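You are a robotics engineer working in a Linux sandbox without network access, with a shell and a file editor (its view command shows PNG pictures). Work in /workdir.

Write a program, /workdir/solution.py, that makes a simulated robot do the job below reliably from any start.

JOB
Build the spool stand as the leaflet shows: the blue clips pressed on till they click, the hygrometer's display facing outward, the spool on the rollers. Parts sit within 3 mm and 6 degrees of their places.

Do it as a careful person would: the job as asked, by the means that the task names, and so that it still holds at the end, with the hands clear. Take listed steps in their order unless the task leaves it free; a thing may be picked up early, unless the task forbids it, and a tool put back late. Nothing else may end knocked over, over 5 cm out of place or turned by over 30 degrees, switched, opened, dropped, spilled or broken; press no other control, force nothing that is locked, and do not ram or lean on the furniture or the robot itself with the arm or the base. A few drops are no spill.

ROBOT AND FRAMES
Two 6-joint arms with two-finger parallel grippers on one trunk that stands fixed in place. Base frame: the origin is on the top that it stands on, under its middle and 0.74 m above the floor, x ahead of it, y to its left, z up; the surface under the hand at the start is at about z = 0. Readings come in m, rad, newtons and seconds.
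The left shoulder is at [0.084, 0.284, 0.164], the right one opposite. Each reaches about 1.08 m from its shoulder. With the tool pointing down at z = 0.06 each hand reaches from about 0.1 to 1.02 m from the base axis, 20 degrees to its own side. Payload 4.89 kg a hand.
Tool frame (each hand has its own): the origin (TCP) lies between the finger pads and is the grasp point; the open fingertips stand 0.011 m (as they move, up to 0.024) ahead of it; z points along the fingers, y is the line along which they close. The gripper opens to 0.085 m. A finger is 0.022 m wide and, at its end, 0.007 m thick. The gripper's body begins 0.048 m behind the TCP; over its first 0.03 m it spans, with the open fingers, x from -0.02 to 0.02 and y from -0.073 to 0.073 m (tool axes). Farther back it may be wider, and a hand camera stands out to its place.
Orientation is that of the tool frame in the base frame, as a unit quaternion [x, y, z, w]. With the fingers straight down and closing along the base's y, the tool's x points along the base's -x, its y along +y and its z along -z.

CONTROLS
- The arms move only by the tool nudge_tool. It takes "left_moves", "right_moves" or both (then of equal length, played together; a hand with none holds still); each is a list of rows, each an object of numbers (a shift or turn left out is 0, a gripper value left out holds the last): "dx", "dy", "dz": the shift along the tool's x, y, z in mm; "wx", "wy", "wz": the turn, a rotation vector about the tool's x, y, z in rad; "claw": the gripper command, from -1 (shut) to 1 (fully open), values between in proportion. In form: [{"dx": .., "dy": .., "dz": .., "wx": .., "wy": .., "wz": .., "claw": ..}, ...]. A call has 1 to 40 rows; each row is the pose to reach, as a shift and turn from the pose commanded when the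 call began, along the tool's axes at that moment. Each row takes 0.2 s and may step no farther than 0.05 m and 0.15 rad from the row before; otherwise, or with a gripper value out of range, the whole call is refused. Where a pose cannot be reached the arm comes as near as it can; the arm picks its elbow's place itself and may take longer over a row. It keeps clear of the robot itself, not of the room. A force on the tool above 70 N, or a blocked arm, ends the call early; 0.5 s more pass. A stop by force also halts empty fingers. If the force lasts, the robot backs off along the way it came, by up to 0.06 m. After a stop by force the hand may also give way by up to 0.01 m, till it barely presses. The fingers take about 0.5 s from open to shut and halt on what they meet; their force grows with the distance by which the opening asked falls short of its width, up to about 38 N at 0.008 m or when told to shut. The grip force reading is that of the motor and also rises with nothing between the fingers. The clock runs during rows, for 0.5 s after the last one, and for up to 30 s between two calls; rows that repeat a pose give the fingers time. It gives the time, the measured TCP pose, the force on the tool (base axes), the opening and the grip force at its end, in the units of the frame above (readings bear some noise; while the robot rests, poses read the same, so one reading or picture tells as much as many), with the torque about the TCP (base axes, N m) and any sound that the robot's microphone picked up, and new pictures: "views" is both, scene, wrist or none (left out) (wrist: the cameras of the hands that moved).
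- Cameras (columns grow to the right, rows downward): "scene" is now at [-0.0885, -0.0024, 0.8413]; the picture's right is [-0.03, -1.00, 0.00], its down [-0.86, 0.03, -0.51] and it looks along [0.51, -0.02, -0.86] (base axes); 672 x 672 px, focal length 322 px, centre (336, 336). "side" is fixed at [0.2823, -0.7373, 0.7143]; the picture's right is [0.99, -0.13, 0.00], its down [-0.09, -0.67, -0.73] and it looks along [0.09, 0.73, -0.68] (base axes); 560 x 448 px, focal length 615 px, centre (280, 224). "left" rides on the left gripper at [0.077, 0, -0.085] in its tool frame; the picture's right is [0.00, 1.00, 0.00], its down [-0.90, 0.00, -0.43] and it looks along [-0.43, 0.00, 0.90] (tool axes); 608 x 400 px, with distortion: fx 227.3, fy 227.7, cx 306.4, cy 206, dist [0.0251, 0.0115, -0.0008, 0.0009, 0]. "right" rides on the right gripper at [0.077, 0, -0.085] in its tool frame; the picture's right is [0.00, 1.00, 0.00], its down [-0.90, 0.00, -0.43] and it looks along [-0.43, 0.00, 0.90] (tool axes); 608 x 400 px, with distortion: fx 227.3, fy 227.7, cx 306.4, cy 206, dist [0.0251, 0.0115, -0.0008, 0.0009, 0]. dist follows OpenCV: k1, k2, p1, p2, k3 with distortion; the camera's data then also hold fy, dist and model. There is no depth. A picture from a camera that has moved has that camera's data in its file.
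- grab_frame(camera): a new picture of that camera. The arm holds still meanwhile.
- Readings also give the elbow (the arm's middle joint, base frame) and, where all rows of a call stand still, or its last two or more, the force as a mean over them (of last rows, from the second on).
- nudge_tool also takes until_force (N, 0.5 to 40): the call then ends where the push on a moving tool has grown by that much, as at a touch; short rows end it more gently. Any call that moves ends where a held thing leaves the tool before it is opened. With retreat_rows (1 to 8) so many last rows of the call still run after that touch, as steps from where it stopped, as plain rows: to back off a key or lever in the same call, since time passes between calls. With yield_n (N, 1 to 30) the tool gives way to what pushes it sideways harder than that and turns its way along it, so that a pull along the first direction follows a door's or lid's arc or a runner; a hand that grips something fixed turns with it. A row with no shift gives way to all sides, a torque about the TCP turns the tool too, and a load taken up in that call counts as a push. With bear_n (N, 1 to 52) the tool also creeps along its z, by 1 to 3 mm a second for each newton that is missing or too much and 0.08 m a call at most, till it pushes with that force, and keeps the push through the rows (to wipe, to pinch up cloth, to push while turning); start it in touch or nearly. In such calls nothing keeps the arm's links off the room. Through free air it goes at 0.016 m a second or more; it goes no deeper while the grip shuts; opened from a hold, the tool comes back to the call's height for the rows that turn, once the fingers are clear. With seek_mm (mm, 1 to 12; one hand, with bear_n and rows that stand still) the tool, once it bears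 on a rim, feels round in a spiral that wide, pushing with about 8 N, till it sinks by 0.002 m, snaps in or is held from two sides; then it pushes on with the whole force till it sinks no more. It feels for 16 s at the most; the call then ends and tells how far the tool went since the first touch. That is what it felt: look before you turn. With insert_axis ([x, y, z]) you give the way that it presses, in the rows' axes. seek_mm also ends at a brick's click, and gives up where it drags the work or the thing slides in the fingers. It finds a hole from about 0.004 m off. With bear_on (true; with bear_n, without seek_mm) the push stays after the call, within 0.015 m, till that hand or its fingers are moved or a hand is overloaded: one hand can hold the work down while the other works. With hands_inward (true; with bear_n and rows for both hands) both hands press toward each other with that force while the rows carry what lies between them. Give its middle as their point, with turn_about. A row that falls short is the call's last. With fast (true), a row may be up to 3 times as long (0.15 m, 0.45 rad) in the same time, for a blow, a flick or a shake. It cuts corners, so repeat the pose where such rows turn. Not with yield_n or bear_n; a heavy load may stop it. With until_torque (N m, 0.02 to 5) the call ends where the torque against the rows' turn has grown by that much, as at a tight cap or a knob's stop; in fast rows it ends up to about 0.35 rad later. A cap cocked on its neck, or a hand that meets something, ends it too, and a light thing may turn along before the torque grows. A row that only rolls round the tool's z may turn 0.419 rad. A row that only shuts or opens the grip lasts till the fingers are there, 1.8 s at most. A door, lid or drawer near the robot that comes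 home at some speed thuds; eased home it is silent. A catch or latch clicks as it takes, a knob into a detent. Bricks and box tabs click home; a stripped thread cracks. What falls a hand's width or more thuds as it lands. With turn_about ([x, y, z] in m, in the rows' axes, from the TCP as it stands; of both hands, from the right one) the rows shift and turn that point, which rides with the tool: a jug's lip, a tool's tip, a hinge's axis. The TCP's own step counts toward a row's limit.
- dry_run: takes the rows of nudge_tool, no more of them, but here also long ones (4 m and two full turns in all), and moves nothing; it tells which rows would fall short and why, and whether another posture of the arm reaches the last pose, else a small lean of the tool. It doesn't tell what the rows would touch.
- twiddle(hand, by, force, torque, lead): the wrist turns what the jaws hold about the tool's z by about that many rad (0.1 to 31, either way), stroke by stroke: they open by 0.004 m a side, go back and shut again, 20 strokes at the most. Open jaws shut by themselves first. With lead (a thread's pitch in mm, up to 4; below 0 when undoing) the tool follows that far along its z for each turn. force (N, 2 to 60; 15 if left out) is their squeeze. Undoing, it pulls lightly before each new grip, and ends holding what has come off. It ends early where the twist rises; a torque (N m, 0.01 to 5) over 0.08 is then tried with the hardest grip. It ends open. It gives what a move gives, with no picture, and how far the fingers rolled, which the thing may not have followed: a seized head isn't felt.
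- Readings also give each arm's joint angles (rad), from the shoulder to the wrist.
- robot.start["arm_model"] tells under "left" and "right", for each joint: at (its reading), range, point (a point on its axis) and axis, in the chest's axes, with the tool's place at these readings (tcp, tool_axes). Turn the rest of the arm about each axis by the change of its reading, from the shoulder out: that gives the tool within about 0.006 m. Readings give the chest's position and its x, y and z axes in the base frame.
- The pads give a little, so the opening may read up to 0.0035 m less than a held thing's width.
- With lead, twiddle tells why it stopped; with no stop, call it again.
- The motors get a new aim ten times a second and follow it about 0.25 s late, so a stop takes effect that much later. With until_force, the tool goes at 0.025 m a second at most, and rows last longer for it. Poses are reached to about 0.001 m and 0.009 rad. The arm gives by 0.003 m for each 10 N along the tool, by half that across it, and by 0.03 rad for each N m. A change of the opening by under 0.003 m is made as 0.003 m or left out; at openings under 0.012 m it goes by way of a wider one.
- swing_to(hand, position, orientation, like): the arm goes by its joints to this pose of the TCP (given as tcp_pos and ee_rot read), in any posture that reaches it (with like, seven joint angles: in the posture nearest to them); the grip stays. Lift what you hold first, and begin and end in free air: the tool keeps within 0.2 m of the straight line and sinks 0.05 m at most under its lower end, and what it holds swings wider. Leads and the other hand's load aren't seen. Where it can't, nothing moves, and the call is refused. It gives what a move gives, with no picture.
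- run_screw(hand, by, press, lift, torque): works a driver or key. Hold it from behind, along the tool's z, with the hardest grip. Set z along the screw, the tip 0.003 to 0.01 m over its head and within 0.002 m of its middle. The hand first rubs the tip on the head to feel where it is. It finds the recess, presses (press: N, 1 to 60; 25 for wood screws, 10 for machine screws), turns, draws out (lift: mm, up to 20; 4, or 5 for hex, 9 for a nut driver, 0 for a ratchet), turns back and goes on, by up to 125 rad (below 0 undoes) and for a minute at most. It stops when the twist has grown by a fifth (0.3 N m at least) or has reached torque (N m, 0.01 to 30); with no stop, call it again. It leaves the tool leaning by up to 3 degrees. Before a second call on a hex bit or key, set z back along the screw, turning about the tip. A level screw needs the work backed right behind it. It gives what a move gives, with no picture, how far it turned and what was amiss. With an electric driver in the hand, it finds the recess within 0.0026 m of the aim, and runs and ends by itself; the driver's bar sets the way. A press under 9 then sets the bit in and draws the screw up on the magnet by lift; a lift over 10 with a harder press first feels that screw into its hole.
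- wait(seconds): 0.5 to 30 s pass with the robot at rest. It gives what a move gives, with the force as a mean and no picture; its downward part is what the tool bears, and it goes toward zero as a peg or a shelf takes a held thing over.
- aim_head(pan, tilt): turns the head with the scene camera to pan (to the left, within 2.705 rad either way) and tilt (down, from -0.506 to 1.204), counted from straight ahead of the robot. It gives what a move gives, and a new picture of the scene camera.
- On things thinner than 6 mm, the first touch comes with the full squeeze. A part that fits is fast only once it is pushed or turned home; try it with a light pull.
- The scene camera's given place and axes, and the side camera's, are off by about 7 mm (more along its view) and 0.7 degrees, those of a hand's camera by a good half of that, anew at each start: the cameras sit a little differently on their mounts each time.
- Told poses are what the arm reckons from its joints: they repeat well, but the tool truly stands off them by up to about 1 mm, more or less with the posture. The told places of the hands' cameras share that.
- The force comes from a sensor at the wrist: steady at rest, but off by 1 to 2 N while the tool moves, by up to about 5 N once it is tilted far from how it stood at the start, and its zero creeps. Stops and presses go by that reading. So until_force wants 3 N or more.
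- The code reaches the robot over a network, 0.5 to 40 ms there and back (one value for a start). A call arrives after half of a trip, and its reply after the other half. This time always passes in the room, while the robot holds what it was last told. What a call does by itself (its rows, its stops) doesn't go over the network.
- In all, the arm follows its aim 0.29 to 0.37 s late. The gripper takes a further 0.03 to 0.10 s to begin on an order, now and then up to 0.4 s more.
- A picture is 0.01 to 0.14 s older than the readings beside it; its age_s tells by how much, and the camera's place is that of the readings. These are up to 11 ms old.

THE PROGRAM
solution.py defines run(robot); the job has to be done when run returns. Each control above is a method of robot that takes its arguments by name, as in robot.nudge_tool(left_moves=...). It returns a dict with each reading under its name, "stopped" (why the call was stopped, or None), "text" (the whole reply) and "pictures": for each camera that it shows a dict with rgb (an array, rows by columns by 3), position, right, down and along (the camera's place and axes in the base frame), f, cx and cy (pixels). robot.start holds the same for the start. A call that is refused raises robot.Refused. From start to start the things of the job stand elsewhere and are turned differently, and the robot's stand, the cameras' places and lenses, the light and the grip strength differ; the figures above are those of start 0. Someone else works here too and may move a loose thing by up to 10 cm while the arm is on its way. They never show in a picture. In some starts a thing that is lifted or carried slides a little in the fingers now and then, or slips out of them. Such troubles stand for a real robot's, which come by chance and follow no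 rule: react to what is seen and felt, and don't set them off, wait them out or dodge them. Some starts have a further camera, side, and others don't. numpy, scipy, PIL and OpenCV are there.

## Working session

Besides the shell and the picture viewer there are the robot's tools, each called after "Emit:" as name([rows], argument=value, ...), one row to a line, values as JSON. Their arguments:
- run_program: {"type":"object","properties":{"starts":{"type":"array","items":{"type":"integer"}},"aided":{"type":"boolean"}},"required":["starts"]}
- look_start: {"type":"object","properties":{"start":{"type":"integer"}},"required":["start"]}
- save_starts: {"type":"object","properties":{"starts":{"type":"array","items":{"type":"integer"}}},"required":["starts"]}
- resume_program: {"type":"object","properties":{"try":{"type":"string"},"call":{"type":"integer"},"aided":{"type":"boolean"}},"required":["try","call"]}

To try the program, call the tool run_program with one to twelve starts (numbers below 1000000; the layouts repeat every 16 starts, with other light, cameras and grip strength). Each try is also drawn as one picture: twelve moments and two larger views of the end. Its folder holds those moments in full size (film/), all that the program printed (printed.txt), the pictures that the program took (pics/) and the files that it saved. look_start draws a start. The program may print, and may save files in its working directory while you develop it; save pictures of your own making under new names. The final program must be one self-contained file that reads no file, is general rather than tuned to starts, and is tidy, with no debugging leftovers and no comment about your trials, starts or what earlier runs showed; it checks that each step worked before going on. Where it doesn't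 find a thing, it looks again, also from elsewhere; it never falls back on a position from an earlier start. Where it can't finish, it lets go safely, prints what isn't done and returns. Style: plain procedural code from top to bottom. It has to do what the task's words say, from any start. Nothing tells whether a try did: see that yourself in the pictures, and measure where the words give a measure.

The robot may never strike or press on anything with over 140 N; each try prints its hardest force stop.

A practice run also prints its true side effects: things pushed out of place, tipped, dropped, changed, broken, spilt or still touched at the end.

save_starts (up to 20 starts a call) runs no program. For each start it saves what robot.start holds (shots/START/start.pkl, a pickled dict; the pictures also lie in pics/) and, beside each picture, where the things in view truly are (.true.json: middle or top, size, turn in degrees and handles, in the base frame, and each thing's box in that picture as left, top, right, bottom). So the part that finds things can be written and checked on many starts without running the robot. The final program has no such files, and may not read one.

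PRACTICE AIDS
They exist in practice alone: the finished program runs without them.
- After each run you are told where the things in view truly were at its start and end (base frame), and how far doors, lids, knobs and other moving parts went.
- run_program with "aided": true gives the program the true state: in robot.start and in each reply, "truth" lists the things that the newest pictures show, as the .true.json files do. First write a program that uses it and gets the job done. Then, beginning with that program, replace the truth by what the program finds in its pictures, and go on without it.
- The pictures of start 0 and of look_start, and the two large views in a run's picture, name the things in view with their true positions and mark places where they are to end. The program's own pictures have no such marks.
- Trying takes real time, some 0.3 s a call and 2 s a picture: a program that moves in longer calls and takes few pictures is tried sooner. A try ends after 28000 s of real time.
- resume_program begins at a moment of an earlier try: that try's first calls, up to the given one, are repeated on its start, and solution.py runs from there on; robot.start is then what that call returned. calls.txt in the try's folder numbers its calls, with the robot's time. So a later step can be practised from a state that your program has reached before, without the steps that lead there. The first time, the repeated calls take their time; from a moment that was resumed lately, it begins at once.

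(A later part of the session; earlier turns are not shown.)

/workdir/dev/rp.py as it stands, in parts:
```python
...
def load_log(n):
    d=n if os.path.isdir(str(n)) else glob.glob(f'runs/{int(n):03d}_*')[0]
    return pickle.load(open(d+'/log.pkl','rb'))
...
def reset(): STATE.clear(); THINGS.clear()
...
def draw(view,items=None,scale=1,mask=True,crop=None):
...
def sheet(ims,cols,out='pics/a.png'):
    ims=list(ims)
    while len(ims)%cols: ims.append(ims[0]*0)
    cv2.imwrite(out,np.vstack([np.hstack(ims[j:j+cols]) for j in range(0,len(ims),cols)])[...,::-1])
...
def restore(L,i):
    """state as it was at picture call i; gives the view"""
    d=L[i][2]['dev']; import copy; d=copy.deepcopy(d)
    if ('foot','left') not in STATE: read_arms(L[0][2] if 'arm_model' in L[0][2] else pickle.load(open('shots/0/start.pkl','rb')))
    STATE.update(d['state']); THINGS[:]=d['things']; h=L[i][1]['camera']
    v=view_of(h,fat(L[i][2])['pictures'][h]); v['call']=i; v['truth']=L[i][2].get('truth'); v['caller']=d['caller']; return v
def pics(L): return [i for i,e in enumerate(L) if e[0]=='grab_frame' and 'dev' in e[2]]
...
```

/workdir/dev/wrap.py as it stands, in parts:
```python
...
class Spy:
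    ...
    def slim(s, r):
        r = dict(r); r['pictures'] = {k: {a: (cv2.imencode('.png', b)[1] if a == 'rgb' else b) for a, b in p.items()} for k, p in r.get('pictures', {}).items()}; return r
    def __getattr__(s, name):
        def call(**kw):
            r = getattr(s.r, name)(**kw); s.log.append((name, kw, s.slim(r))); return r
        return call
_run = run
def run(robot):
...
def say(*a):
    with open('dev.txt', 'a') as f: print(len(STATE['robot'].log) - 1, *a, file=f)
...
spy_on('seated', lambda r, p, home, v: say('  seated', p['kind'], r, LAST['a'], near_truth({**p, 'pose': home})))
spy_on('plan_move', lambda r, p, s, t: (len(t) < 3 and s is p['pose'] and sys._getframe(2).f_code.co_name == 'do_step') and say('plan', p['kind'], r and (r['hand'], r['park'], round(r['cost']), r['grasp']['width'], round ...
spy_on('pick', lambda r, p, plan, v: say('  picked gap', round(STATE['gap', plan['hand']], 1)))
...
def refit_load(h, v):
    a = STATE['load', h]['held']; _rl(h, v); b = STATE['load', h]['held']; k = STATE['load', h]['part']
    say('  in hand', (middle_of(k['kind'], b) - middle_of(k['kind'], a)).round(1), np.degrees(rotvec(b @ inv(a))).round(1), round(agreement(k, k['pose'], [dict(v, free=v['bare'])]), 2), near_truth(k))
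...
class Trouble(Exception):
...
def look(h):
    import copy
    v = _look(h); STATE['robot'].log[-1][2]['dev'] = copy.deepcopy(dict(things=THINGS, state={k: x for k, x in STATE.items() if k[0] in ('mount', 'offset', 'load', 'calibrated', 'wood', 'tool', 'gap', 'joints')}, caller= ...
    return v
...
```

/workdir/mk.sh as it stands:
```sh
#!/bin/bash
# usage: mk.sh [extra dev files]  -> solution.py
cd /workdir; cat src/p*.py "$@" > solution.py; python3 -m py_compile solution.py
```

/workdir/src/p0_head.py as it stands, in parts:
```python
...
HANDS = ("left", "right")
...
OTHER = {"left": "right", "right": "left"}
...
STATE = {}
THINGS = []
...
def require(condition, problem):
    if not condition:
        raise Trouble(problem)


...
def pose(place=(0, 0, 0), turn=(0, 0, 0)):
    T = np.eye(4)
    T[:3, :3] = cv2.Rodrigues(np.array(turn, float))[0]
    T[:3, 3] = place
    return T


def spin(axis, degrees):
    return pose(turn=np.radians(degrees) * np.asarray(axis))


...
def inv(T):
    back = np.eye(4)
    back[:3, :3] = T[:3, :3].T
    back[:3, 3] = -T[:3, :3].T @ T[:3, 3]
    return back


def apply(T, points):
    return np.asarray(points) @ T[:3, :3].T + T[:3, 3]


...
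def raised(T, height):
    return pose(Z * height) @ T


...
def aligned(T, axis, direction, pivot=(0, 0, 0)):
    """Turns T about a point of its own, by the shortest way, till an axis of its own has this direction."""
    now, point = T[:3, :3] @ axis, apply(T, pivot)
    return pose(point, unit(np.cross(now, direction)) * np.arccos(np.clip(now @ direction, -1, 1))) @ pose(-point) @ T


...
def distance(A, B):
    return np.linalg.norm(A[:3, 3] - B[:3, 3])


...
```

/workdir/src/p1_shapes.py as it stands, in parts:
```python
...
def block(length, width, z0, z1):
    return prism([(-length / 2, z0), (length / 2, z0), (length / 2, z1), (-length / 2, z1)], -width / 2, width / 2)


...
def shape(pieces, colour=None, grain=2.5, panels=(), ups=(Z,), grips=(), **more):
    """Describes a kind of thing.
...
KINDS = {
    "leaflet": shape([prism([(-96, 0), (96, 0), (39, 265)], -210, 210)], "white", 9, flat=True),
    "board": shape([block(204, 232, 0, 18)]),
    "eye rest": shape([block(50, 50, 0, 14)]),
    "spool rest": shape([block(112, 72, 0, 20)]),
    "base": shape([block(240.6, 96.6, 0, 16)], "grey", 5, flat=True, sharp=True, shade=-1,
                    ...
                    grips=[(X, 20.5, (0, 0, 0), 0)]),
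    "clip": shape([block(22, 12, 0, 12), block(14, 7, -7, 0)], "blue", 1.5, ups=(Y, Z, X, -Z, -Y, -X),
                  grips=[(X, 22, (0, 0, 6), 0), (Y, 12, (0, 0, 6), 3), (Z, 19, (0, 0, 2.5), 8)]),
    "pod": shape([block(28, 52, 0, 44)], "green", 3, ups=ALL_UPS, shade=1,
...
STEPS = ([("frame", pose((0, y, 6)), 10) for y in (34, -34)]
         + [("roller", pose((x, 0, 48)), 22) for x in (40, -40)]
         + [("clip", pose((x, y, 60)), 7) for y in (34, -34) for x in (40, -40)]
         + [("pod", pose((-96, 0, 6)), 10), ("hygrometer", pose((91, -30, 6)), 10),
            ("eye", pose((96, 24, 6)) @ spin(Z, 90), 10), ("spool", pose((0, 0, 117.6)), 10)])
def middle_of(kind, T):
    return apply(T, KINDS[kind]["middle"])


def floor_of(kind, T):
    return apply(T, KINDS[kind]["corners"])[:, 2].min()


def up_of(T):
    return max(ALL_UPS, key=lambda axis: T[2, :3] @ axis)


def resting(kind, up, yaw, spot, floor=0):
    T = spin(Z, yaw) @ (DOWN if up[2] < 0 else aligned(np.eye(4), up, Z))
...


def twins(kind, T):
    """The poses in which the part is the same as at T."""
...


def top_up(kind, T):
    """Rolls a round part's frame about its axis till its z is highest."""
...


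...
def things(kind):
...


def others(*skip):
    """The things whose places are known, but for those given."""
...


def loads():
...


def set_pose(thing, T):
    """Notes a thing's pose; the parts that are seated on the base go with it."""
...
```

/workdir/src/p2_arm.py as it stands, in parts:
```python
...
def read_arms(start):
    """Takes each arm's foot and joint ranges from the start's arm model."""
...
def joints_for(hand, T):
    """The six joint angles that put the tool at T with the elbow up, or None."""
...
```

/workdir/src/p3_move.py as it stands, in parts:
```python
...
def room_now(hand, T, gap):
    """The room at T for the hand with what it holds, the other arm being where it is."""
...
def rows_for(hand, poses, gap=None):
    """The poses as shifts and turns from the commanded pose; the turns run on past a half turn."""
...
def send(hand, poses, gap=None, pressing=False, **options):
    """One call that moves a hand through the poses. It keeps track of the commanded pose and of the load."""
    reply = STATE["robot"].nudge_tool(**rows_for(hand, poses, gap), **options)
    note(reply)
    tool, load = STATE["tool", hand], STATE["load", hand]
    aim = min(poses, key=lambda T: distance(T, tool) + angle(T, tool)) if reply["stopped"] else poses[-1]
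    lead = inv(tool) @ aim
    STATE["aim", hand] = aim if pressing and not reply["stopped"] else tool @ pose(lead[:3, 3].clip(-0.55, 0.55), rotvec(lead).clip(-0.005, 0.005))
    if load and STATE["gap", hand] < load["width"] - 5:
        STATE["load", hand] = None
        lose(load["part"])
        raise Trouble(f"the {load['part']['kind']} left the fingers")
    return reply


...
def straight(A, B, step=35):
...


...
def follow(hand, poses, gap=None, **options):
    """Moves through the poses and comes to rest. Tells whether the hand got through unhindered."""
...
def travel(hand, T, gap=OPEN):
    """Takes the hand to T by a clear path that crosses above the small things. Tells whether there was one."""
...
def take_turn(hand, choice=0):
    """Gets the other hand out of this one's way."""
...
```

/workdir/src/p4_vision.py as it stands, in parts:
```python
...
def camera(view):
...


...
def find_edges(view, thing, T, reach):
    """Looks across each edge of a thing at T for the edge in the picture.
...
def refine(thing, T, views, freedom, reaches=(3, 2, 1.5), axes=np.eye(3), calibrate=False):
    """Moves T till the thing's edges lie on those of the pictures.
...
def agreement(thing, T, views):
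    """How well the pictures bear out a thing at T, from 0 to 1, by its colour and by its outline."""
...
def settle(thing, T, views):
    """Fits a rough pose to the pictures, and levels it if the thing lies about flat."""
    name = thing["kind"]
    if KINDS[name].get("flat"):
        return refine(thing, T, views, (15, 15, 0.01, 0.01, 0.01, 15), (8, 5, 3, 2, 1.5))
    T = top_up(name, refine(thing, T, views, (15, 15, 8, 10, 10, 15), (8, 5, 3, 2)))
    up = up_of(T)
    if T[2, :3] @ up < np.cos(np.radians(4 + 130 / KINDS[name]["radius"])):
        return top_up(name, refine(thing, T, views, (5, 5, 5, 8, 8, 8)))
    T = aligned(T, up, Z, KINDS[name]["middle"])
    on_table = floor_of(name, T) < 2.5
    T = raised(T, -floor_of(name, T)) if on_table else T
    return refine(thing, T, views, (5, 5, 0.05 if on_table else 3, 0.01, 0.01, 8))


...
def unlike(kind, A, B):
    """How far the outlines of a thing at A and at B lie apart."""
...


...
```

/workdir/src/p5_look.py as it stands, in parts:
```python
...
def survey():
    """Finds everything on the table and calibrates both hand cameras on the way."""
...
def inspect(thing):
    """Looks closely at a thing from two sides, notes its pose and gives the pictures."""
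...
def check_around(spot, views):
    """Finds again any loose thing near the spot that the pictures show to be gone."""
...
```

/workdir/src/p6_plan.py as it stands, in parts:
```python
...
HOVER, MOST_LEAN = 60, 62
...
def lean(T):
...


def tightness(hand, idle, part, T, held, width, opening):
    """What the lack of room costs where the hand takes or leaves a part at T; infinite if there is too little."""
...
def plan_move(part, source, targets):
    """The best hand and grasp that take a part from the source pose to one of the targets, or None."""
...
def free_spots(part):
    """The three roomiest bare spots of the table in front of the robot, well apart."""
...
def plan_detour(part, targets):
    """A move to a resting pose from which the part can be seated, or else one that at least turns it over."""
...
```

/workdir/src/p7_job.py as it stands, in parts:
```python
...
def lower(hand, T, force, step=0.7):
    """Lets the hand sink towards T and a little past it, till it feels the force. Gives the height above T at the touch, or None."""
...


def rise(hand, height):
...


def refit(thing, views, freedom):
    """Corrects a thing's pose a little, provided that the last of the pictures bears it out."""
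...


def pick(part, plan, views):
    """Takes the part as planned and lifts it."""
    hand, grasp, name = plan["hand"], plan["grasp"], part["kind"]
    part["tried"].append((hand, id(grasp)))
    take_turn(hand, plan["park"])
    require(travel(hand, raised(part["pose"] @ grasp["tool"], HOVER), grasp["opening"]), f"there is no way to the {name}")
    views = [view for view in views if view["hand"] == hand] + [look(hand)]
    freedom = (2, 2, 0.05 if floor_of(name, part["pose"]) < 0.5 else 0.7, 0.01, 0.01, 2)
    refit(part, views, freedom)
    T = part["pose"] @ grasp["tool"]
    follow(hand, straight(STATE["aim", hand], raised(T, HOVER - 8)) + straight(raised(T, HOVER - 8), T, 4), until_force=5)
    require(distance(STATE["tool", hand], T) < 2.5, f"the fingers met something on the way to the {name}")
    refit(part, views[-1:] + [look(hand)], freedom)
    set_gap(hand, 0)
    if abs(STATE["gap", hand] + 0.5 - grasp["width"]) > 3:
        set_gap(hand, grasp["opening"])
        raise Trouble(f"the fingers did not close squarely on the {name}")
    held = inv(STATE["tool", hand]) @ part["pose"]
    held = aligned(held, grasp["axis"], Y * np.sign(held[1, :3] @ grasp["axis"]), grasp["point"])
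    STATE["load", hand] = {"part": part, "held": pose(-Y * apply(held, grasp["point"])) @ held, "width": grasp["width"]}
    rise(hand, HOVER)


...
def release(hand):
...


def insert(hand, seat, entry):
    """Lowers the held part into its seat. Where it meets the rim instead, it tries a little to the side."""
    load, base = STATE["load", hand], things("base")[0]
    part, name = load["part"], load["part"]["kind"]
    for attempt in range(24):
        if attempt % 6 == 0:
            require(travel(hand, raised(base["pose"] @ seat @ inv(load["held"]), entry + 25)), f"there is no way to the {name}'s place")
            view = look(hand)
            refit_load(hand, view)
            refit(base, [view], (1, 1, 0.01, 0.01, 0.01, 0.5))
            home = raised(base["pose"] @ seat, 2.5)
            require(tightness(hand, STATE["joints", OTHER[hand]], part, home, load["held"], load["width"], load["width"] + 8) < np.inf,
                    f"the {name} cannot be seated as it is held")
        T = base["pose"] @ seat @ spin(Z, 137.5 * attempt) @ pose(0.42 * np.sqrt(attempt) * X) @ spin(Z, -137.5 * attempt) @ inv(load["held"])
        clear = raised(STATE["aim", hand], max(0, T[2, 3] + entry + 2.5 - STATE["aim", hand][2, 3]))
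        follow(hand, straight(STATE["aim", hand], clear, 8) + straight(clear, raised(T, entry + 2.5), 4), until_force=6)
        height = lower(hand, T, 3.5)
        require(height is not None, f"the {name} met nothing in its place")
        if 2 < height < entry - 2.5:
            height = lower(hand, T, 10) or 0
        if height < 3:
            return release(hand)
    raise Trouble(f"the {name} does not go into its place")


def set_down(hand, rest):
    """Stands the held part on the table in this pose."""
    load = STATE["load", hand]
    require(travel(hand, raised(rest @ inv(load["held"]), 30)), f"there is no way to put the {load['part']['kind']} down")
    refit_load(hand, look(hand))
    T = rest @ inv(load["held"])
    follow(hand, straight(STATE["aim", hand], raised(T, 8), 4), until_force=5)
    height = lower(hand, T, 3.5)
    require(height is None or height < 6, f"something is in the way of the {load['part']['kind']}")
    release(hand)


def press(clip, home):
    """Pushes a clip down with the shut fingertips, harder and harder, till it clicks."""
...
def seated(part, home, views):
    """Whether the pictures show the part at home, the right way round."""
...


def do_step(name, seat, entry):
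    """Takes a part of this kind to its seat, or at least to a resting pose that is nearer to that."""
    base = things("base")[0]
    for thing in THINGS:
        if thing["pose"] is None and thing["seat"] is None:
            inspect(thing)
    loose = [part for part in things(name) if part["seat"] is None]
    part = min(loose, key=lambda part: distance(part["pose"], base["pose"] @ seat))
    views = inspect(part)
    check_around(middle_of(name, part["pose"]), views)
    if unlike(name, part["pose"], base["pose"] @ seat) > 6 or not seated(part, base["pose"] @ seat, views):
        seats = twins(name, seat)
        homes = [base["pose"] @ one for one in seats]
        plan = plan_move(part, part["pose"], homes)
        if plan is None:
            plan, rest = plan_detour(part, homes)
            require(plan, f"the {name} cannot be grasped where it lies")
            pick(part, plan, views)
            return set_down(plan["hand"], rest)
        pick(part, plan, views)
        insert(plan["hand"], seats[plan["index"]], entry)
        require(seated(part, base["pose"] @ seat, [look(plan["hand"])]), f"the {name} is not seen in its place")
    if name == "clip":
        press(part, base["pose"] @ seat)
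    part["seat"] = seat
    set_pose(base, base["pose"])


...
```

```bash
cd /workdir && python3 - <<'EOF'
p='/workdir/src/p4_vision.py'; s=open(p).read()
old=s[s.index("    T = top_up(name, refine(thing, T, views, (15, 15, 8"):s.index("    T = aligned(T, up, Z")]
new='''    T = top_up(name, refine(thing, T, views, (15, 15, 8, 10, 10, 15), (8, 5, 3, 2)))
    T = top_up(name, refine(thing, T, views, (5, 5, 5, 8, 8, 8), (3, 2)))
    up = up_of(T)
    if T[2, :3] @ up < np.cos(np.radians(3 + 130 / KINDS[name]["radius"])):
        return T
'''
s=s.replace(old,new); open(p,'w').write(s)

p='/workdir/src/p3_move.py'; s=open(p).read()
s=s.replace('''    reply = STATE["robot"].nudge_tool(**rows_for(hand, poses, gap), **options)
''','''    try:
        reply = STATE["robot"].nudge_tool(**rows_for(hand, poses, gap), **options)
    except STATE["robot"].Refused as refusal:
        raise Trouble(f"a move was refused: {refusal}")
''')
open(p,'w').write(s)

p='/workdir/src/p7_job.py'; s=open(p).read()
s=s.replace('''"width": grasp["width"]}
''','''"width": grasp["width"],
                           "park": plan["park"], "troubles": 0}
''')
old=s[s.index("def insert"):s.index("def set_down")]
new='''def handiest(hand, targets):
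    """Of these poses for the held part, the index of the one that suits the hand best, or None."""
    load, costs = STATE["load", hand], []
    for target in targets:
        tool = target @ inv(load["held"])
        q = joints_for(hand, tool) if lean(tool) < MOST_LEAN + 10 else None
        costs.append(np.inf if q is None else lean(tool) / 5 + abs(q - STATE["joints", hand]).max() + tightness(
            hand, STATE["joints", OTHER[hand]], load["part"], raised(target, 2.5), load["held"], load["width"], load["width"] + 8))
    return np.argmin(costs) if min(costs, default=np.inf) < np.inf else None


def insert(hand, seats, entry):
    """Lowers the held part into its seat. Where it meets the rim instead, it tries a little to the side."""
    load, base = STATE["load", hand], things("base")[0]
    name = load["part"]["kind"]
    take_turn(hand, load["park"])
    choice = handiest(hand, [base["pose"] @ seat for seat in seats])
    require(choice is not None, f"the {name} cannot be seated as it is held")
    for attempt in range(24):
        if attempt % 6 == 0:
            above = raised(base["pose"] @ seats[choice] @ inv(load["held"]), entry + 25)
            require(travel(hand, above), f"there is no way to the {name}'s place")
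            view = look(hand)
            refit_load(hand, view)
            refit(base, [view], (1, 1, 0.01, 0.01, 0.01, 0.5))
            require(handiest(hand, [base["pose"] @ seats[choice]]) is not None, f"the {name} cannot be seated as it is held")
        aside = apply(spin(Z, 137.5 * attempt), 0.42 * np.sqrt(attempt) * X)
        T = base["pose"] @ seats[choice] @ pose(aside) @ inv(load["held"])
        clear = raised(STATE["aim", hand], max(0, T[2, 3] + entry + 2.5 - STATE["aim", hand][2, 3]))
        follow(hand, straight(STATE["aim", hand], clear, 8) + straight(clear, raised(T, entry + 2.5), 4), until_force=6)
        height = lower(hand, T, 3.5)
        require(height is not None, f"the {name} met nothing in its place")
        if 2 < height < entry - 2.5:
            height = lower(hand, T, 10) or 0
        if height < 3:
            return release(hand)
    raise Trouble(f"the {name} does not go into its place")


'''
s=s.replace(old,new)
old=s[s.index("def do_step"):]
new='''def fetch(name, seat):
    """Picks up a part for this seat and gives it. One that cannot be seated from where it lies is first put elsewhere."""
    base = things("base")[0]
    for _ in range(4):
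        for thing in THINGS:
            if thing["pose"] is None and thing["seat"] is None:
                inspect(thing)
        part = min((part for part in things(name) if part["seat"] is None), key=lambda part: distance(part["pose"], base["pose"] @ seat))
        views = inspect(part)
        check_around(middle_of(name, part["pose"]), views)
        homes = [base["pose"] @ twin for twin in twins(name, seat)]
        if unlike(name, part["pose"], homes[0]) < 6 and seated(part, homes[0], views):
            return part
        plan = plan_move(part, part["pose"], homes)
        if plan:
            pick(part, plan, views)
            return part
        plan, rest = plan_detour(part, homes)
        require(plan, f"the {name} cannot be grasped where it lies")
        pick(part, plan, views)
        set_down(plan["hand"], rest)
    raise Trouble(f"the {name} cannot be turned the right way up")


def do_step(name, seat, entry):
    base = things("base")[0]
    part = loads()[0] if loads() else fetch(name, seat)
    for hand in HANDS:
        if STATE["load", hand]:
            insert(hand, twins(name, seat), entry)
            require(seated(part, base["pose"] @ seat, [look(hand)]), f"the {name} is not seen in its place")
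    if name == "clip":
        press(part, base["pose"] @ seat)
    part["seat"] = seat
    set_pose(base, base["pose"])


def open_steps():
    return [step for step in STEPS if not any(part["seat"] is step[1] for part in THINGS)]


def put_away(hand):
    """Stands the held part on a bare spot of the table."""
    part = STATE["load", hand]["part"]
    take_turn(hand)
    rests = [resting(part["kind"], up, yaw, spot) for spot in free_spots(part) for up in KINDS[part["kind"]]["ups"] for yaw in range(0, 360, 45)]
    choice = handiest(hand, rests)
    require(choice is not None, f"there is no place to put the {part['kind']} down")
    set_down(hand, rests[choice])


def recover():
    """After a trouble: lifts the hands clear, makes sure of the base, and puts down a part that gave trouble twice."""
    for hand in HANDS:
        if room_now(hand, STATE["aim", hand], STATE["gap", hand])[:2].min() < 15:
            rise(hand, 45)
    for hand in HANDS:
        if STATE["load", hand]:
            STATE["load", hand]["troubles"] += 1
            inspect(things("base")[0])
            if STATE["load", hand]["troubles"] > 1:
                put_away(hand)


def run(robot):
    STATE["robot"] = robot
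    read_arms(robot.start)
    survey()
    troubles, upset = 0, False
    while open_steps() and troubles < 8:
        try:
            if upset:
                recover()
            upset = False
            do_step(*open_steps()[0])
        except Trouble as problem:
            print("Trying again:", problem)
            troubles, upset = troubles + 1, True
    for hand in HANDS:
        take_turn(hand)
    print("Left:", [step[0] for step in open_steps()])
'''
s=s.replace(old,new); open(p,'w').write(s)
p='/workdir/dev/wrap.py'; s=open(p).read()
s=s.replace("== 'do_step'","== 'fetch'")
s=s.replace("r = getattr(s.r, name)(**kw); s.log.append((name, kw, s.slim(r))); return r","""r = getattr(s.r, name)(**kw); s.log.append((name, kw, s.slim(r)))
            if r.get('heard') or (r.get('stopped') and 'until_force' not in kw) or (r.get('stopped') and 'left' in r['stopped'][20:]): say('  REPLY', r.get('heard'), r.get('stopped'))
            return r""")
open(p,'w').write(s)
EOF
./mk.sh dev/wrap.py
```

```text
(no output)
```

Emit:
run_program(starts=[0], aided=true)

```text
start 0: the program ran to its end; ended at 1156 s after 683 calls; force stops 0; side effects: none; picture: runs/017_start0/film.png
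truly, at the start (base frame, m): stand base middle [0.436, -0.057, 0.008], turned 91.0 degrees; orange side frame middle [0.417, 0.205, 0.033], turned -90.0 degrees; white roller middle [0.347, 0.244, 0.026], turned -90.0 degrees; orange side frame middle [0.463, 0.205, 0.033], turned -90.0 degrees; white roller middle [0.347, 0.164, 0.026], turned -90.0 degrees; green desiccant pod middle [0.288, -0.234, 0.022], turned -89.0 degrees; black hygrometer middle [0.484, -0.22, 0.019], turned -113.0 degrees; yellow filament eye middle [0.194, -0.305, 0.04], turned -119.0 degrees; small sample spool middle [0.432, -0.335, 0.084], turned -93.0 degrees; blue axle clip middle [0.298, 0.396, 0.006], turned 85.0 degrees; blue axle clip middle [0.398, 0.372, 0.006], turned -22.0 degrees; blue axle clip middle [0.261, -0.024, 0.006], turned 116.0 degrees; blue axle clip middle [0.526, 0.273, 0.006], turned -144.0 degrees; leaflet middle [0.645, 0.013, 0.133], turned -88.0 degrees; spool rest middle [0.432, -0.333, 0.01], turned -93.0 degrees; parts board middle [0.365, 0.205, 0.009], turned -90.0 degrees
truly, at the end (base frame, m): stand base middle [0.436, -0.057, 0.008], turned 91.0 degrees; orange side frame middle [0.402, -0.058, 0.033], turned -89.0 degrees; white roller middle [0.437, -0.097, 0.048], turned -89.0 degrees; orange side frame middle [0.47, -0.056, 0.033], turned -89.0 degrees; white roller middle [0.436, -0.017, 0.048], turned -89.0 degrees; green desiccant pod middle [0.288, -0.234, 0.022], turned -89.0 degrees; black hygrometer middle [0.484, -0.22, 0.019], turned -113.0 degrees; yellow filament eye middle [0.194, -0.305, 0.04], turned -119.0 degrees; small sample spool middle [0.432, -0.335, 0.084], turned -93.0 degrees; blue axle clip middle [0.298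, 0.396, 0.006], turned 85.0 degrees; blue axle clip middle [0.398, 0.372, 0.006], turned -22.0 degrees; blue axle clip middle [0.401, -0.018, 0.063], turned -90.0 degrees; blue axle clip middle [0.427, -0.152, 0.012], turned 9.0 degrees
Trying again: the clip is not seen in its place
Trying again: the clip is not seen in its place
Trying again: the clip is not seen in its place
Trying again: the clip is not seen in its place
Trying again: the clip left the fingers
Trying again: the fingers did not close squarely on the clip
solution.py:1472: UserWarning: Gimbal lock detected. Setting third angle to zero since it is not possible to uniquely determine all angles.
  r = f(*a, **k); after(r, *a, **k); return r
Trying again: the clip is not where it was
Trying again: the clip is not where it was
Left: ['clip', 'clip', 'clip', 'pod', 'hygrometer', 'eye', 'spool']
```

```bash
cd /workdir; grep -v "   best" runs/017_start0/dev.txt | awk '$1>170' | cut -c1-150 | head -120
```

```text
175 inspect clip [258.5 -25.1   6.  117.5   0.   90. ] err [-0.3  0.   0. ] y116.0 t90
175 plan clip ('left', 0, 64, 22, 38)
179   refit clip [258.6 -24.9   6.  117.3   0.   90. ] 0.83 err [-0.2  0.3  0. ] y116.0 t90
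181   refit clip [258.6 -24.6   6.  116.9   0.   90. ] 0.72 err [-0.1  0.5  0. ] y116.0 t90
183   picked gap 22.0
186   in hand [-3.   0.1  5.3] [-0.  9.  0.] 0.9 err [ 6.5  0.3 -0.4] y92.0 t2
186   refit base [436.1 -56.4   0.   91.5   0.    0. ] 0.82 err [0.1 0.6 0. ] y91.0 t0
188   lower 3.5 1.0 [0.4 0.3]
191   seated clip False 0.0 err [53.1 -2.3 56.5] y174.0 t90
191 TROUBLE the clip is not seen in its place 0.0
271 inspect clip [299.5  24.3   6.  -13.5   0.  -90. ] err [0.1 0.7 0. ] y166.0 t90
271 plan clip ('right', 0, 65, 22, 38)
275   refit clip [299.5  24.4   6.  -13.8   0.  -90. ] 0.85 err [0.1 0.8 0. ] y166.0 t90
277   refit clip [299.6  24.5   6.  -14.    0.  -90. ] 0.72 err [0.3 0.9 0. ] y166.0 t90
279   picked gap 22.0
283   in hand [-2.5  0.1  4.3] [-0.   8.3  0. ] 0.91 err [ 5.1  0.3 -0.2] y91.0 t0
283   refit base [436.  -56.1   0.   91.3   0.    0. ] 0.81 err [-0.   0.9  0. ] y91.0 t0
285   lower 3.5 0.9 [-0.1 -0.8]
288   seated clip False 0.0 err [ 30.1 -13.9  56.5] y169.0 t90
288 TROUBLE the clip is not seen in its place 0.0
346 inspect clip [370.5  -5.3   6.  168.4   0.   90. ] err [0.  0.2 0. ] y169.0 t90
346 plan clip None
346 detour ('right', 0, 25, 19, '[240.  -42.5   6.  180.    0.   90. ]')
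349   refit clip [370.6  -5.4   6.  168.7   0.   90. ] 0.88 err [0.1 0.1 0. ] y169.0 t90
351   refit clip [371.1  -5.6   6.  169.5   0.   90. ] 0.66 err [ 0.5 -0.1  0. ] y169.0 t90
353   picked gap 18.4
356   in hand [-4.3 -0.   5. ] [ 0.  -0.5 -0. ] 0.84 err [ 4.   0.2 -4.4] y-180.0 t90
358   lower 3.5 None [0.3 0.3]
366 inspect clip [ 235.9  -41.8    6.  -179.7   -0.    90. ] err [-0.1  0.7  0. ] y-180.0 t90
366 plan clip ('right', 0, 65, 22, 38)
369   refit clip [ 235.9  -41.7    6.  -179.8   -0.    90. ] 0.8 err [-0.2  0.8  0. ] y-180.0 t90
371   refit clip [ 235.6  -41.2    6.  -179.9   -0.    90. ] 0.74 err [-0.4  1.3  0. ] y-180.0 t90
373   picked gap 22.0
377   in hand [-2.1  0.   5.2] [-0.   9.3  0. ] 0.91 err [ 5.7  0.1 -0.2] y91.0 t0
377   refit base [435.8 -56.    0.   91.3   0.    0. ] 0.83 err [-0.2  1.   0. ] y91.0 t0
379   lower 3.5 0.6 [-0.3 -0.3]
382   seated clip False 0.0 err [29.9 39.3 56.5] y-112.0 t90
382 TROUBLE the clip is not seen in its place 0.0
439 inspect clip [368.2 -54.9   6.   68.9   0.   90. ] err [-0.4  0.2  0. ] y-112.0 t90
439 plan clip None
439 detour ('right', 0, 28, 22, '[237.5 -40.    6.   90.    0.   90. ]')
442   refit clip [368.3 -54.9   6.   68.7   0.   90. ] 0.81 err [-0.4  0.2  0. ] y-112.0 t90
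444   refit clip [368.9 -55.2   6.   68.5   0.   90. ] 0.64 err [ 0.2 -0.1  0. ] y-112.0 t90
446   picked gap 22.0
449   in hand [-2.9  0.   2.9] [-0.   1.7  0. ] 0.91 err [ 3.9  0.1 -2.9] y-90.0 t90
451   lower 3.5 -2.1 [0.3 0.2]
459 inspect clip [233.9 -39.6   6.   89.8  -0.   90. ] err [-0.6  0.4  0. ] y-90.0 t90
459 plan clip ('right', 0, 65, 22, 45)
462   refit clip [234.  -39.7   6.   89.7  -0.   90. ] 0.8 err [-0.5  0.3  0. ] y-90.0 t90
464   refit clip [234.  -39.8   6.   89.4  -0.   90. ] 0.76 err [-0.5  0.2  0. ] y-90.0 t90
466   picked gap 22.0
469   in hand [-3.2  0.   3.8] [-0. 14.  0.] 0.87 err [ 3.9  0.2 -0.3] y-89.0 t0
469   refit base [435.7 -56.1   0.   91.1   0.    0. ] 0.78 err [-0.3  0.9  0. ] y91.0 t0
471   lower 3.5 2.7 [-0.4 -0.2]
472   lower 10 2.3 [-0.6 -0.1]
475   seated clip True 0.64 err [-1.1  0.2 -1.5] y-90.0 t0
479   lower 4 1.0 [0.1 0.4]
482   REPLY snap None
483   pressed
493 inspect clip [ 527.6  270.8    6.  -143.9    0.    90. ] err [ 0.1 -0.2  0. ] y-144.0 t90
493 plan clip ('left', 0, 64, 22, 38)
496   refit clip [ 527.3  271.1    6.  -143.7    0.    90. ] 0.79 err [-0.2  0.1  0. ] y-144.0 t90
498   refit clip [ 527.2  271.2    6.  -143.2    0.    90. ] 0.83 err [-0.3  0.2  0. ] y-144.0 t90
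500   picked gap 22.0
504   in hand [-2.6 -0.1  5. ] [ 0.  9. -0.] 0.78 err [ 5.9  0.9 -0.6] y91.0 t1
504   refit base [435.4 -56.2   0.   91.4   0.    0. ] 0.84 err [-0.6  0.8  0. ] y91.0 t0
506   lower 3.5 0.5 [0.2 0.3]
509   seated clip False 0.01 err [37.3  1.  56.5] y-32.0 t90
509 TROUBLE the clip is not seen in its place 0.01
565 inspect clip [363.6 -99.9   6.  149.3  -0.   90. ] err [-0.1  0.2  0. ] y-32.0 t90
565 plan clip None
565 detour ('right', 0, 28, 19, '[240.  -42.5   6.  180.    0.   90. ]')
568   refit clip [363.8 -99.9   6.  149.2  -0.   90. ] 0.86 err [0.  0.2 0. ] y-32.0 t90
570   refit clip [ 364.  -100.     6.   148.7    0.    90. ] 0.69 err [0.3 0.2 0. ] y-32.0 t90
572   picked gap 18.7
575   in hand [-0.6 -0.  -0.2] [-0.   4.6  0. ] 0.77 err [0.4 0.3 0.6] y-1.0 t90
577   lower 3.5 1.1 [-0.4 -0.2]
585 inspect clip [239.  -43.1   6.  179.3  -0.   90. ] err [ 0.  -0.6  0. ] y0.0 t90
585 plan clip ('right', 0, 65, 22, 38)
589   refit clip [238.9 -42.9   6.  179.3  -0.   90. ] 0.78 err [-0.  -0.4  0. ] y0.0 t90
591   refit clip [239.  -42.6   6.  179.3  -0.   90. ] 0.77 err [ 0.  -0.1  0. ] y0.0 t90
593   picked gap 22.0
596   REPLY None stopped in row 8 (right hand): the held thing left the tool; the commanded pose is now the measured one
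596 TROUBLE the clip left the fingers 0.77
646 inspect clip [ 426.6 -150.5   21.6    9.2    7.3 -171. ] err [-0.8  1.9  7.1] y9.0 t90
652 inspect clip [ 425.7 -148.4   18.5    5.    -0.    -0. ] err [-1.3  3.6  9. ] y9.0 t90
652 plan clip ('right', 0, 9, 22, 0)
655   refit clip [ 425.7 -148.4   18.4    5.1   -0.    -0. ] 0.63 err [-1.3  3.6  8.9] y9.0 t90
657   refit clip [ 425.1 -148.5   18.6    5.4   -0.    -0. ] 0.57 err [-1.9  3.5  9.1] y9.0 t90
659 TROUBLE the fingers did not close squarely on the clip 0.57
666 inspect clip [ 421.9 -154.2   18.6 -124.7   90.   139.4] err [-5.3  0.3  6.6] y9.0 t90
666 plan clip None
666 detour ('right', 0, 25, 12, '[241.8 -41.8  11.  135.   90.    0. ]')
669 TROUBLE the clip is not where it was 0.21
676 inspect clip [ 426.8 -157.    18.1    6.5   -0.   -90. ] err [-0.5 -2.5  6.1] y9.0 t90
676 plan clip None
676 detour ('right', 0, 22, 22, '[241.8 -41.8   6.   45.    0.  -90. ]')
679   refit clip [ 426.8 -157.1   18.1    6.4    0.   -90. ] 0.62 err [-0.4 -2.6  6.1] y9.0 t90
681 TROUBLE the clip is not where it was 0.48
```

```bash
cd /workdir && grep "in hand" runs/017_start0/dev.txt | head -4; cat > dev/o2.py <<'EOF'
exec(open('/workdir/dev/rp.py').read())
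import warnings; warnings.simplefilter('ignore')
L=load_log(17); ims=[]
for i in (181,186,283,356,469,449):
    v=restore(L,i); h=v['hand']; v['free']=v['bare']
    th=STATE['load',h]['part'] if STATE['load',h] else min(things('clip'),key=lambda t:distance(t['pose'],STATE['tool',h]))
    ims.append(np.ascontiguousarray(draw(v,[(th,th['pose'])],5,True,(middle_of('clip',th['pose']),480))))
    print(i,agreement(th,th['pose'],[v]))
sheet(ims,3)
print(L[596][1],[round(1000*x) for x in L[596][2]['right_tcp_pos']],L[596][2]['right_finger_gap'],len(L[596][1]['right_moves']))
EOF
python3 dev/o2.py | cut -c1-100,2000-
```

```text
101   in hand [-0.2  0.1 -0.1] [0.  0.1 0. ] 0.88 err [0.2 0.3 1.1] y-89.0 t0
122   in hand [ 0.1 -0.2 -0. ] [-0.  -0.  -0.1] 0.88 err [-0.   0.6  0.3] y-89.0 t0
143   in hand [-0.2 -0.3 -0.1] [-0.   0.1 -0. ] 0.8 err [ 0.5 -0.   0.9] y-89.0 t90
164   in hand [-0.2 -0.2 -0. ] [-0.   0.1 -0. ] 0.82 err [0.5 0.2 1.1] y-89.0 t90
181 0.613470034243052
186 0.5961076474075931
283 0.6921958530573905
356 0.6398970174259498
469 0.39306634258873524
449 0.6293473827817151
{'right_moves': [{'dx': -2.6782320856746082, 'dy': -12.941675908238551, 'dz': -4.228731763994418, 'w
```

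View /workdir/pics/a.png

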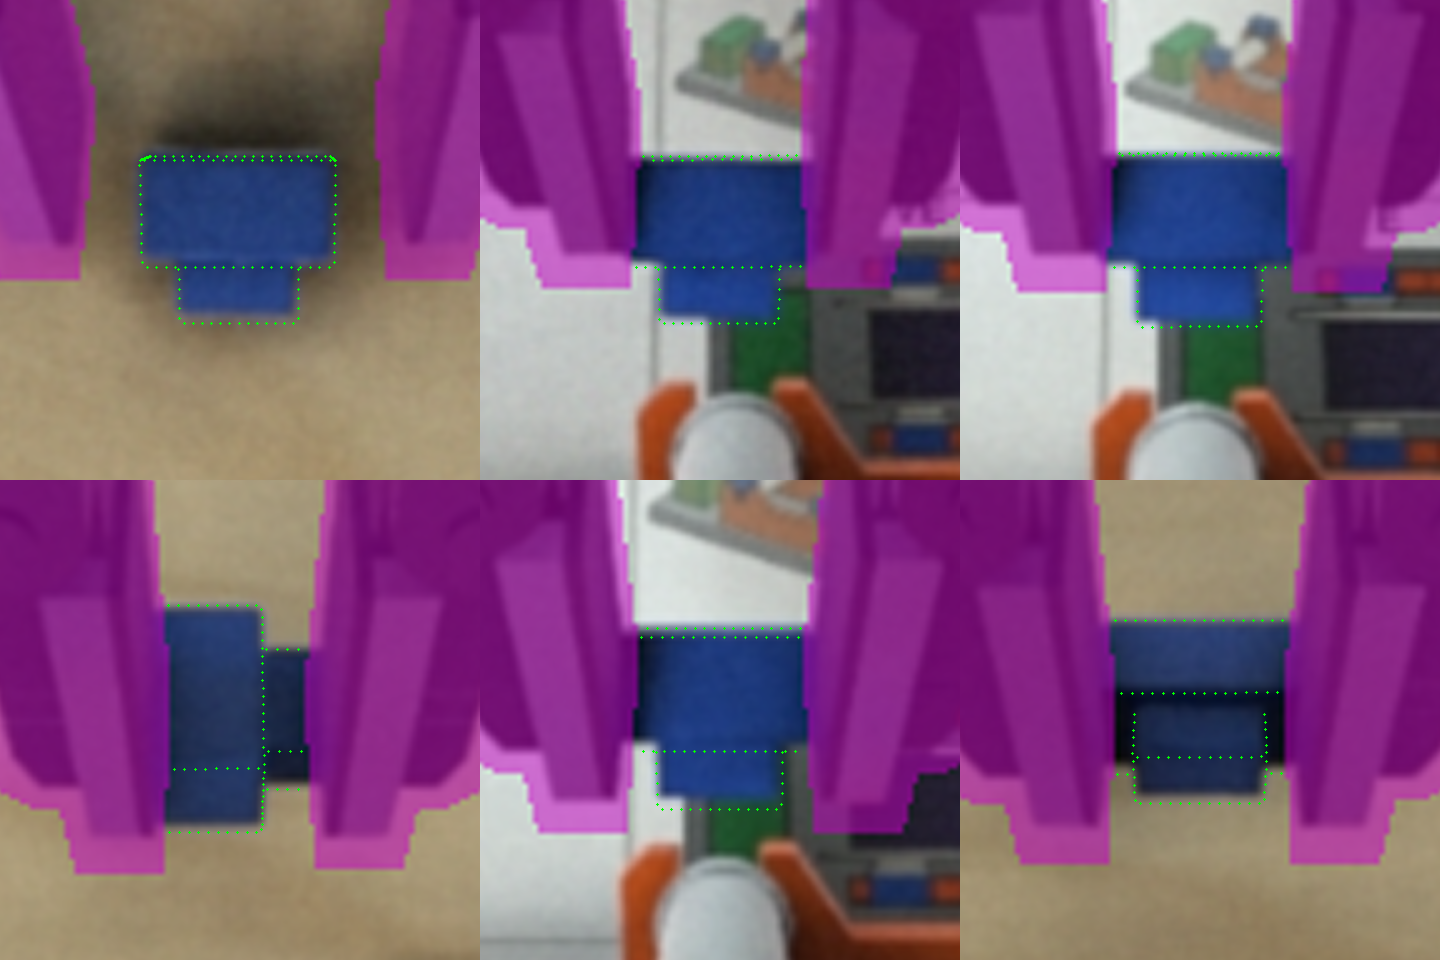

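```bash
cd /workdir && cat > dev/dims.py <<'EOF'
exec(open('/workdir/dev/rp.py').read())
import warnings; warnings.simplefilter('ignore')
def groups(runs,kind,n=8):
    """(views of inspect+pick of one hand, thing, pose)"""
    out=[]
    for r in runs:
        L=load_log(r); P=pics(L)
        for k,i in enumerate(P):
            if L[i][2]['dev']['caller']=='pick' and L[P[k-1]][2]['dev']['caller']=='pick':
                v=restore(L,i); h=v['hand']; th=min(others(),key=lambda t:np.linalg.norm(middle_of(t['kind'],t['pose'])-apply(STATE['tool',h],(0,0,20)))+(999 if t['kind'] in('base','board','eye rest','spool rest') else 0))
                if th['kind']!=kind: continue
                T=th['pose']; V=[restore(L,j) for j in P[k-3:k+1]]; V=[dict(v,told=camera(v),hand='none') for v in V if v['hand']==h]
                if len(V)==4: out.append((V,T))
    STATE['mount','none']=np.eye(4); STATE['offset','none']=np.zeros(3); STATE['calibrated','none']=True; THINGS.clear()
    for h in HANDS: STATE['load',h]=None
    return out[:n]
def fit(kind,make,p0,G,free=(1,1,1,0.01,0.01,1)):
    base=KINDS[kind]; th={'kind':kind}
    def score(p):
        KINDS[kind]=make(*p); tot=[]
        for V,T in G:
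            T=refine(th,T,V,free,(2,1.5))
            for v in V: _,_,s,w,_=find_edges(v,th,T,2); tot.append(np.sum(w*np.exp(-(s/0.7)**2))/max(1,np.sum(w)))
        return np.mean(tot)
    p=np.array(p0,float); best=score(p); print(len(G),p,round(best,3))
    for step in (0.4,0.2,0.1):
        for i in range(len(p)):
            for d in (step,-step):
                while True:
                    q=p.copy(); q[i]+=d; s=score(q)
                    if s<=best: break
                    p,best=q,s
        print(step,p,round(best,3),flush=True)
    KINDS[kind]=make(*p); print('z',[round(floor_of(kind,refine(th,T,V,free,(2,1.5,1.5))),2) for V,T in G])
EOF
cat > dev/o2.py <<'EOF'
exec(open('/workdir/dev/dims.py').read())
G=groups([17],'clip',7)
fit('clip',lambda a,b,c,d,e,f:shape([block(a,b,0,c),block(d,e,-f,0)],'blue',1.5),(22,12,12,14,7,7),G)
L=load_log(17); print([round(1000*x) for x in L[596][2]['right_tcp_pos']],L[596][2]['right_finger_gap'],len(L[596][1]['right_moves']),[round(1000*x) for x in L[594][2]['right_tcp_pos']])
EOF
time python3 dev/o2.py; grep -n "^59[3-6] " runs/017_start0/calls.txt
```

```text
7 [22. 12. 12. 14.  7.  7.] 0.606
0.4 [21.6 10.4 11.6 13.6  6.2  7. ] 0.702
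0.2 [21.6 11.  11.6 13.8  6.4  6.8] 0.718
0.1 [21.6 10.9 11.6 13.8  6.4  6.8] 0.719
z [np.float64(1.83), np.float64(1.15), np.float64(1.44), np.float64(0.88), np.float64(1.25), np.float64(1.13), np.float64(2.13)]
593:593 990.9 s nudge_tool
594:594 991.0 s dry_run
595:595 995.6 s nudge_tool
596:596 997.5 s nudge_toolTraceback (most recent call last):
  File "/workdir/dev/o2.py", line 4, in <module>
    L=load_log(17); print([round(1000*x) for x in L[596][2]['right_tcp_pos']],L[596][2]['right_finger_gap'],len(L[596][1]['right_moves']),[round(1000*x) for x in L[594][2]['right_tcp_pos']])
                                                                                                                                                                  ~~~~~~~~~^^^^^^^^^^^^^^^^^
KeyError: 'right_tcp_pos'

real	0m8.903s
user	0m8.615s
sys	0m0.455s
```

```bash
cd /workdir && cat > dev/o2.py <<'EOF'
exec(open('/workdir/dev/dims.py').read())
L=load_log(17); print([round(1000*x) for x in L[596][2]['right_tcp_pos']],L[596][2]['right_finger_gap'],len(L[596][1]['right_moves']),[round(1000*x) for x in L[595][2]['right_tcp_pos']],len(L[595][1]['right_moves']))
G0=groups([17],'clip',7); G0=[(V,raised(T,-floor_of('clip',T))) for V,T in G0]
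for gam in (1,1.6,2.2):
    G=[([dict(v,rgb=130*(v['rgb']/130)**gam) for v in V],T) for V,T in G0]; print('gamma',gam)
    fit('clip',lambda a,c,d,e,f:shape([block(a,12,0,c),block(d,e,-f,0)],'blue',1.5),(22,12,14,7,7),G,(1,1,0.01,0.01,0.01,1))
# residuals by edge for frames
G=groups([16,17],'frame',4)
for gam in (1,2.2):
  R=[]
  for V,T in G:
    V=[dict(v,rgb=130*(v['rgb']/130)**gam) for v in V]; th={'kind':'frame'}; T=refine(th,T,V,(1,1,2,.01,.01,1),(2,1.5,1.5))
    for v in V: _,_,s,w,o=find_edges(v,th,T,2); R+=list(s[(w>.5)&o])
    print(round(T[2,3],2),end=' ')
  print('frame',gam,np.median(R),np.median(np.abs(R)))
G=groups([16,17],'roller',4)
for gam in (1,2.2):
  R=[]
  for V,T in G:
    V=[dict(v,rgb=130*(v['rgb']/130)**gam) for v in V]; th={'kind':'roller'}; T=refine(th,T,V,(1,1,2,.01,.01,1),(2,1.5,1.5))
    for v in V: _,_,s,w,o=find_edges(v,th,T,2); R+=list(s[(w>.5)&o])
    print(round(T[2,3],2),end=' ')
  print('roller',gam,np.median(R),np.median(np.abs(R)))
EOF
time python3 dev/o2.py | grep -v "^0.[24] \|^z"
```

```text
[380, -98, 115] 0.0 9 [378, -60, 174] 20
gamma 1
7 [22. 12. 14.  7.  7.] 0.586
0.1 [21.6 11.7 13.7  7.3  6.6] 0.648
gamma 1.6
7 [22. 12. 14.  7.  7.] 0.6
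0.1 [21.6 11.6 13.5  8.   7. ] 0.651
gamma 2.2
7 [22. 12. 14.  7.  7.] 0.586
0.1 [21.5 11.4 13.6  8.4  7. ] 0.644
6.9 7.11 6.78 6.7 frame 1 -0.056224649772047997 0.2837131451815367
6.81 6.95 6.63 6.78 frame 2.2 -0.1678330972790718 0.29083796590566635
26.84 26.74 26.67 26.88 roller 1 -0.1476954184472561 0.22579420171678066
26.51 26.56 26.53 26.79 roller 2.2 -0.3350359722971916 0.3733542189002037
real	0m19.222s
user	0m18.618s
sys	0m0.897s
```

```bash
cd /workdir && sed -i 's/shape(\[block(22, 12, 0, 12), block(14, 7, -7, 0)\]/shape([block(21.8, 12, 0, 11.8), block(13.8, 7, -6.6, 0)]/; s/(Z, 19, (0, 0, 2.5), 8)/(Z, 18.5, (0, 0, 2.6), 8)/' src/p1_shapes.py && cat > dev/ih.py <<'EOF'
exec(open('/workdir/dev/rp.py').read())
import warnings; warnings.simplefilter('ignore')
for r in sys.argv[1:]:
  L=load_log(r); P=pics(L); reset()
  for k,i in enumerate(P):
    if L[i][2]['dev']['caller'] in('insert','set_down') and L[P[k-1]][2]['dev']['caller']=='pick':
        v0=restore(L,P[k-1]); t0=STATE['tool',v0['hand']]; TH=[dict(t) for t in THINGS]
        v=restore(L,i); h=v['hand']; part=STATE['load',h]['part']; n=[t is part for t in THINGS].index(True); out=[]
        for w,T,tool in ((dict(v,free=v['bare']),part['pose'],STATE['tool',h]),(v0,TH[n]['pose'],t0)):
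            ax=tool[:3,:3]; K=refine(part,T,[w],(0.4,0.3,0.4,0.2,0.5,0.2),axes=ax); F=refine(part,K,[w],(5,.3,5,.2,.5,.2),(3,2,1.5,1.5),ax)
            m=lambda U:ax.T@(middle_of(part['kind'],U)-middle_of(part['kind'],T))
            out.append(f"{m(K).round(1)} {agreement(part,K,[w]):.2f} free {m(F).round(1)} {agreement(part,F,[w]):.2f}")
        print(i,part['kind'][:5],' | before: '.join(out))
EOF
python3 dev/ih.py 16 17
```

```text
102 frame [0.1 0.3 0. ] 0.83 free [0.2 0.4 0. ] 0.82 | before: [-0.1  0.2 -0.1] 0.88 free [-0.2  0.2 -0.2] 0.89
123 frame [0.  0.1 0.1] 0.72 free [-0.2  0.2  0.8] 0.74 | before: [-0.1  0.  -0. ] 0.89 free [-0.2  0.1  0.1] 0.90
144 rolle [-0.3 -0.3 -0.1] 0.75 free [-0.8 -0.5  0.4] 0.82 | before: [-0.1  0.1  0.1] 0.84 free [-1.   0.1  1. ] 0.85
165 rolle [-0.3 -0.1 -0.2] 0.83 free [-0.8 -0.2  0.1] 0.83 | before: [-0.2  0.1  0. ] 0.83 free [-1.2  0.1  0.9] 0.85
101 frame [-0.2  0.1 -0.1] 0.88 free [-0.3  0.1 -0.1] 0.89 | before: [-0.1 -0.1 -0.1] 0.88 free [-0.1 -0.1 -0.3] 0.89
122 frame [ 0.1 -0.2 -0. ] 0.88 free [ 0.4 -0.2 -0.4] 0.88 | before: [-0.3  0.2 -0.2] 0.86 free [-0.5  0.2 -0.2] 0.86
143 rolle [-0.2 -0.3 -0.1] 0.80 free [-0.5 -0.4  0.3] 0.81 | before: [-0.4 -0.  -0.2] 0.83 free [-1.2 -0.   0.3] 0.84
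164 rolle [-0.2 -0.2 -0. ] 0.82 free [-0.7 -0.3  0.6] 0.84 | before: [-0.2  0.   0. ] 0.83 free [-1.1  0.1  0.9] 0.88
186 clip [-0.1  0.  -0.1] 0.74 free [-0.5  0.   0.5] 0.76 | before: [-0.4  0.1 -0.2] 0.84 free [-1.   0.2  0.3] 0.84
283 clip [-0.2  0.  -0.1] 0.76 free [ 0.3  0.1 -0.9] 0.76 | before: [ 0.1 -0.1  0. ] 0.82 free [ 0.2 -0.2  0. ] 0.85
356 clip [-0.1  0.  -0. ] 0.68 free [-2.6 -0.   2.9] 0.84 | before: [-0.3 -0.2 -0.3] 0.66 free [-0.2 -0.2 -1. ] 0.68
377 clip [0.3 0.  0.2] 0.74 free [0.1 0.  0.8] 0.78 | before: [-0.3  0.1 -0.2] 0.79 free [ 0.7  0.2 -2.2] 0.75
449 clip [-0.2  0.  -0.2] 0.82 free [-1.8  0.1  1.5] 0.91 | before: [-0.3 -0.1 -0.2] 0.70 free [-1.7 -0.1  1.3] 0.75
469 clip [-0.4 -0.  -0.3] 0.70 free [-0.8 -0.  -0.1] 0.75 | before: [-0. -0. -0.] 0.82 free [-0.5 -0.1  0.5] 0.85
504 clip [-0.  -0.1 -0. ] 0.64 free [-0.6 -0.2  1. ] 0.71 | before: [-0.  -0.  -0.1] 0.84 free [ 1.2 -0.1 -2. ] 0.86
575 clip [-0.2 -0.  -0.1] 0.63 free [-2.2 -0.1  1.9] 0.75 | before: [-0.2  0.  -0.1] 0.74 free [-0.8  0.   0.2] 0.79
```

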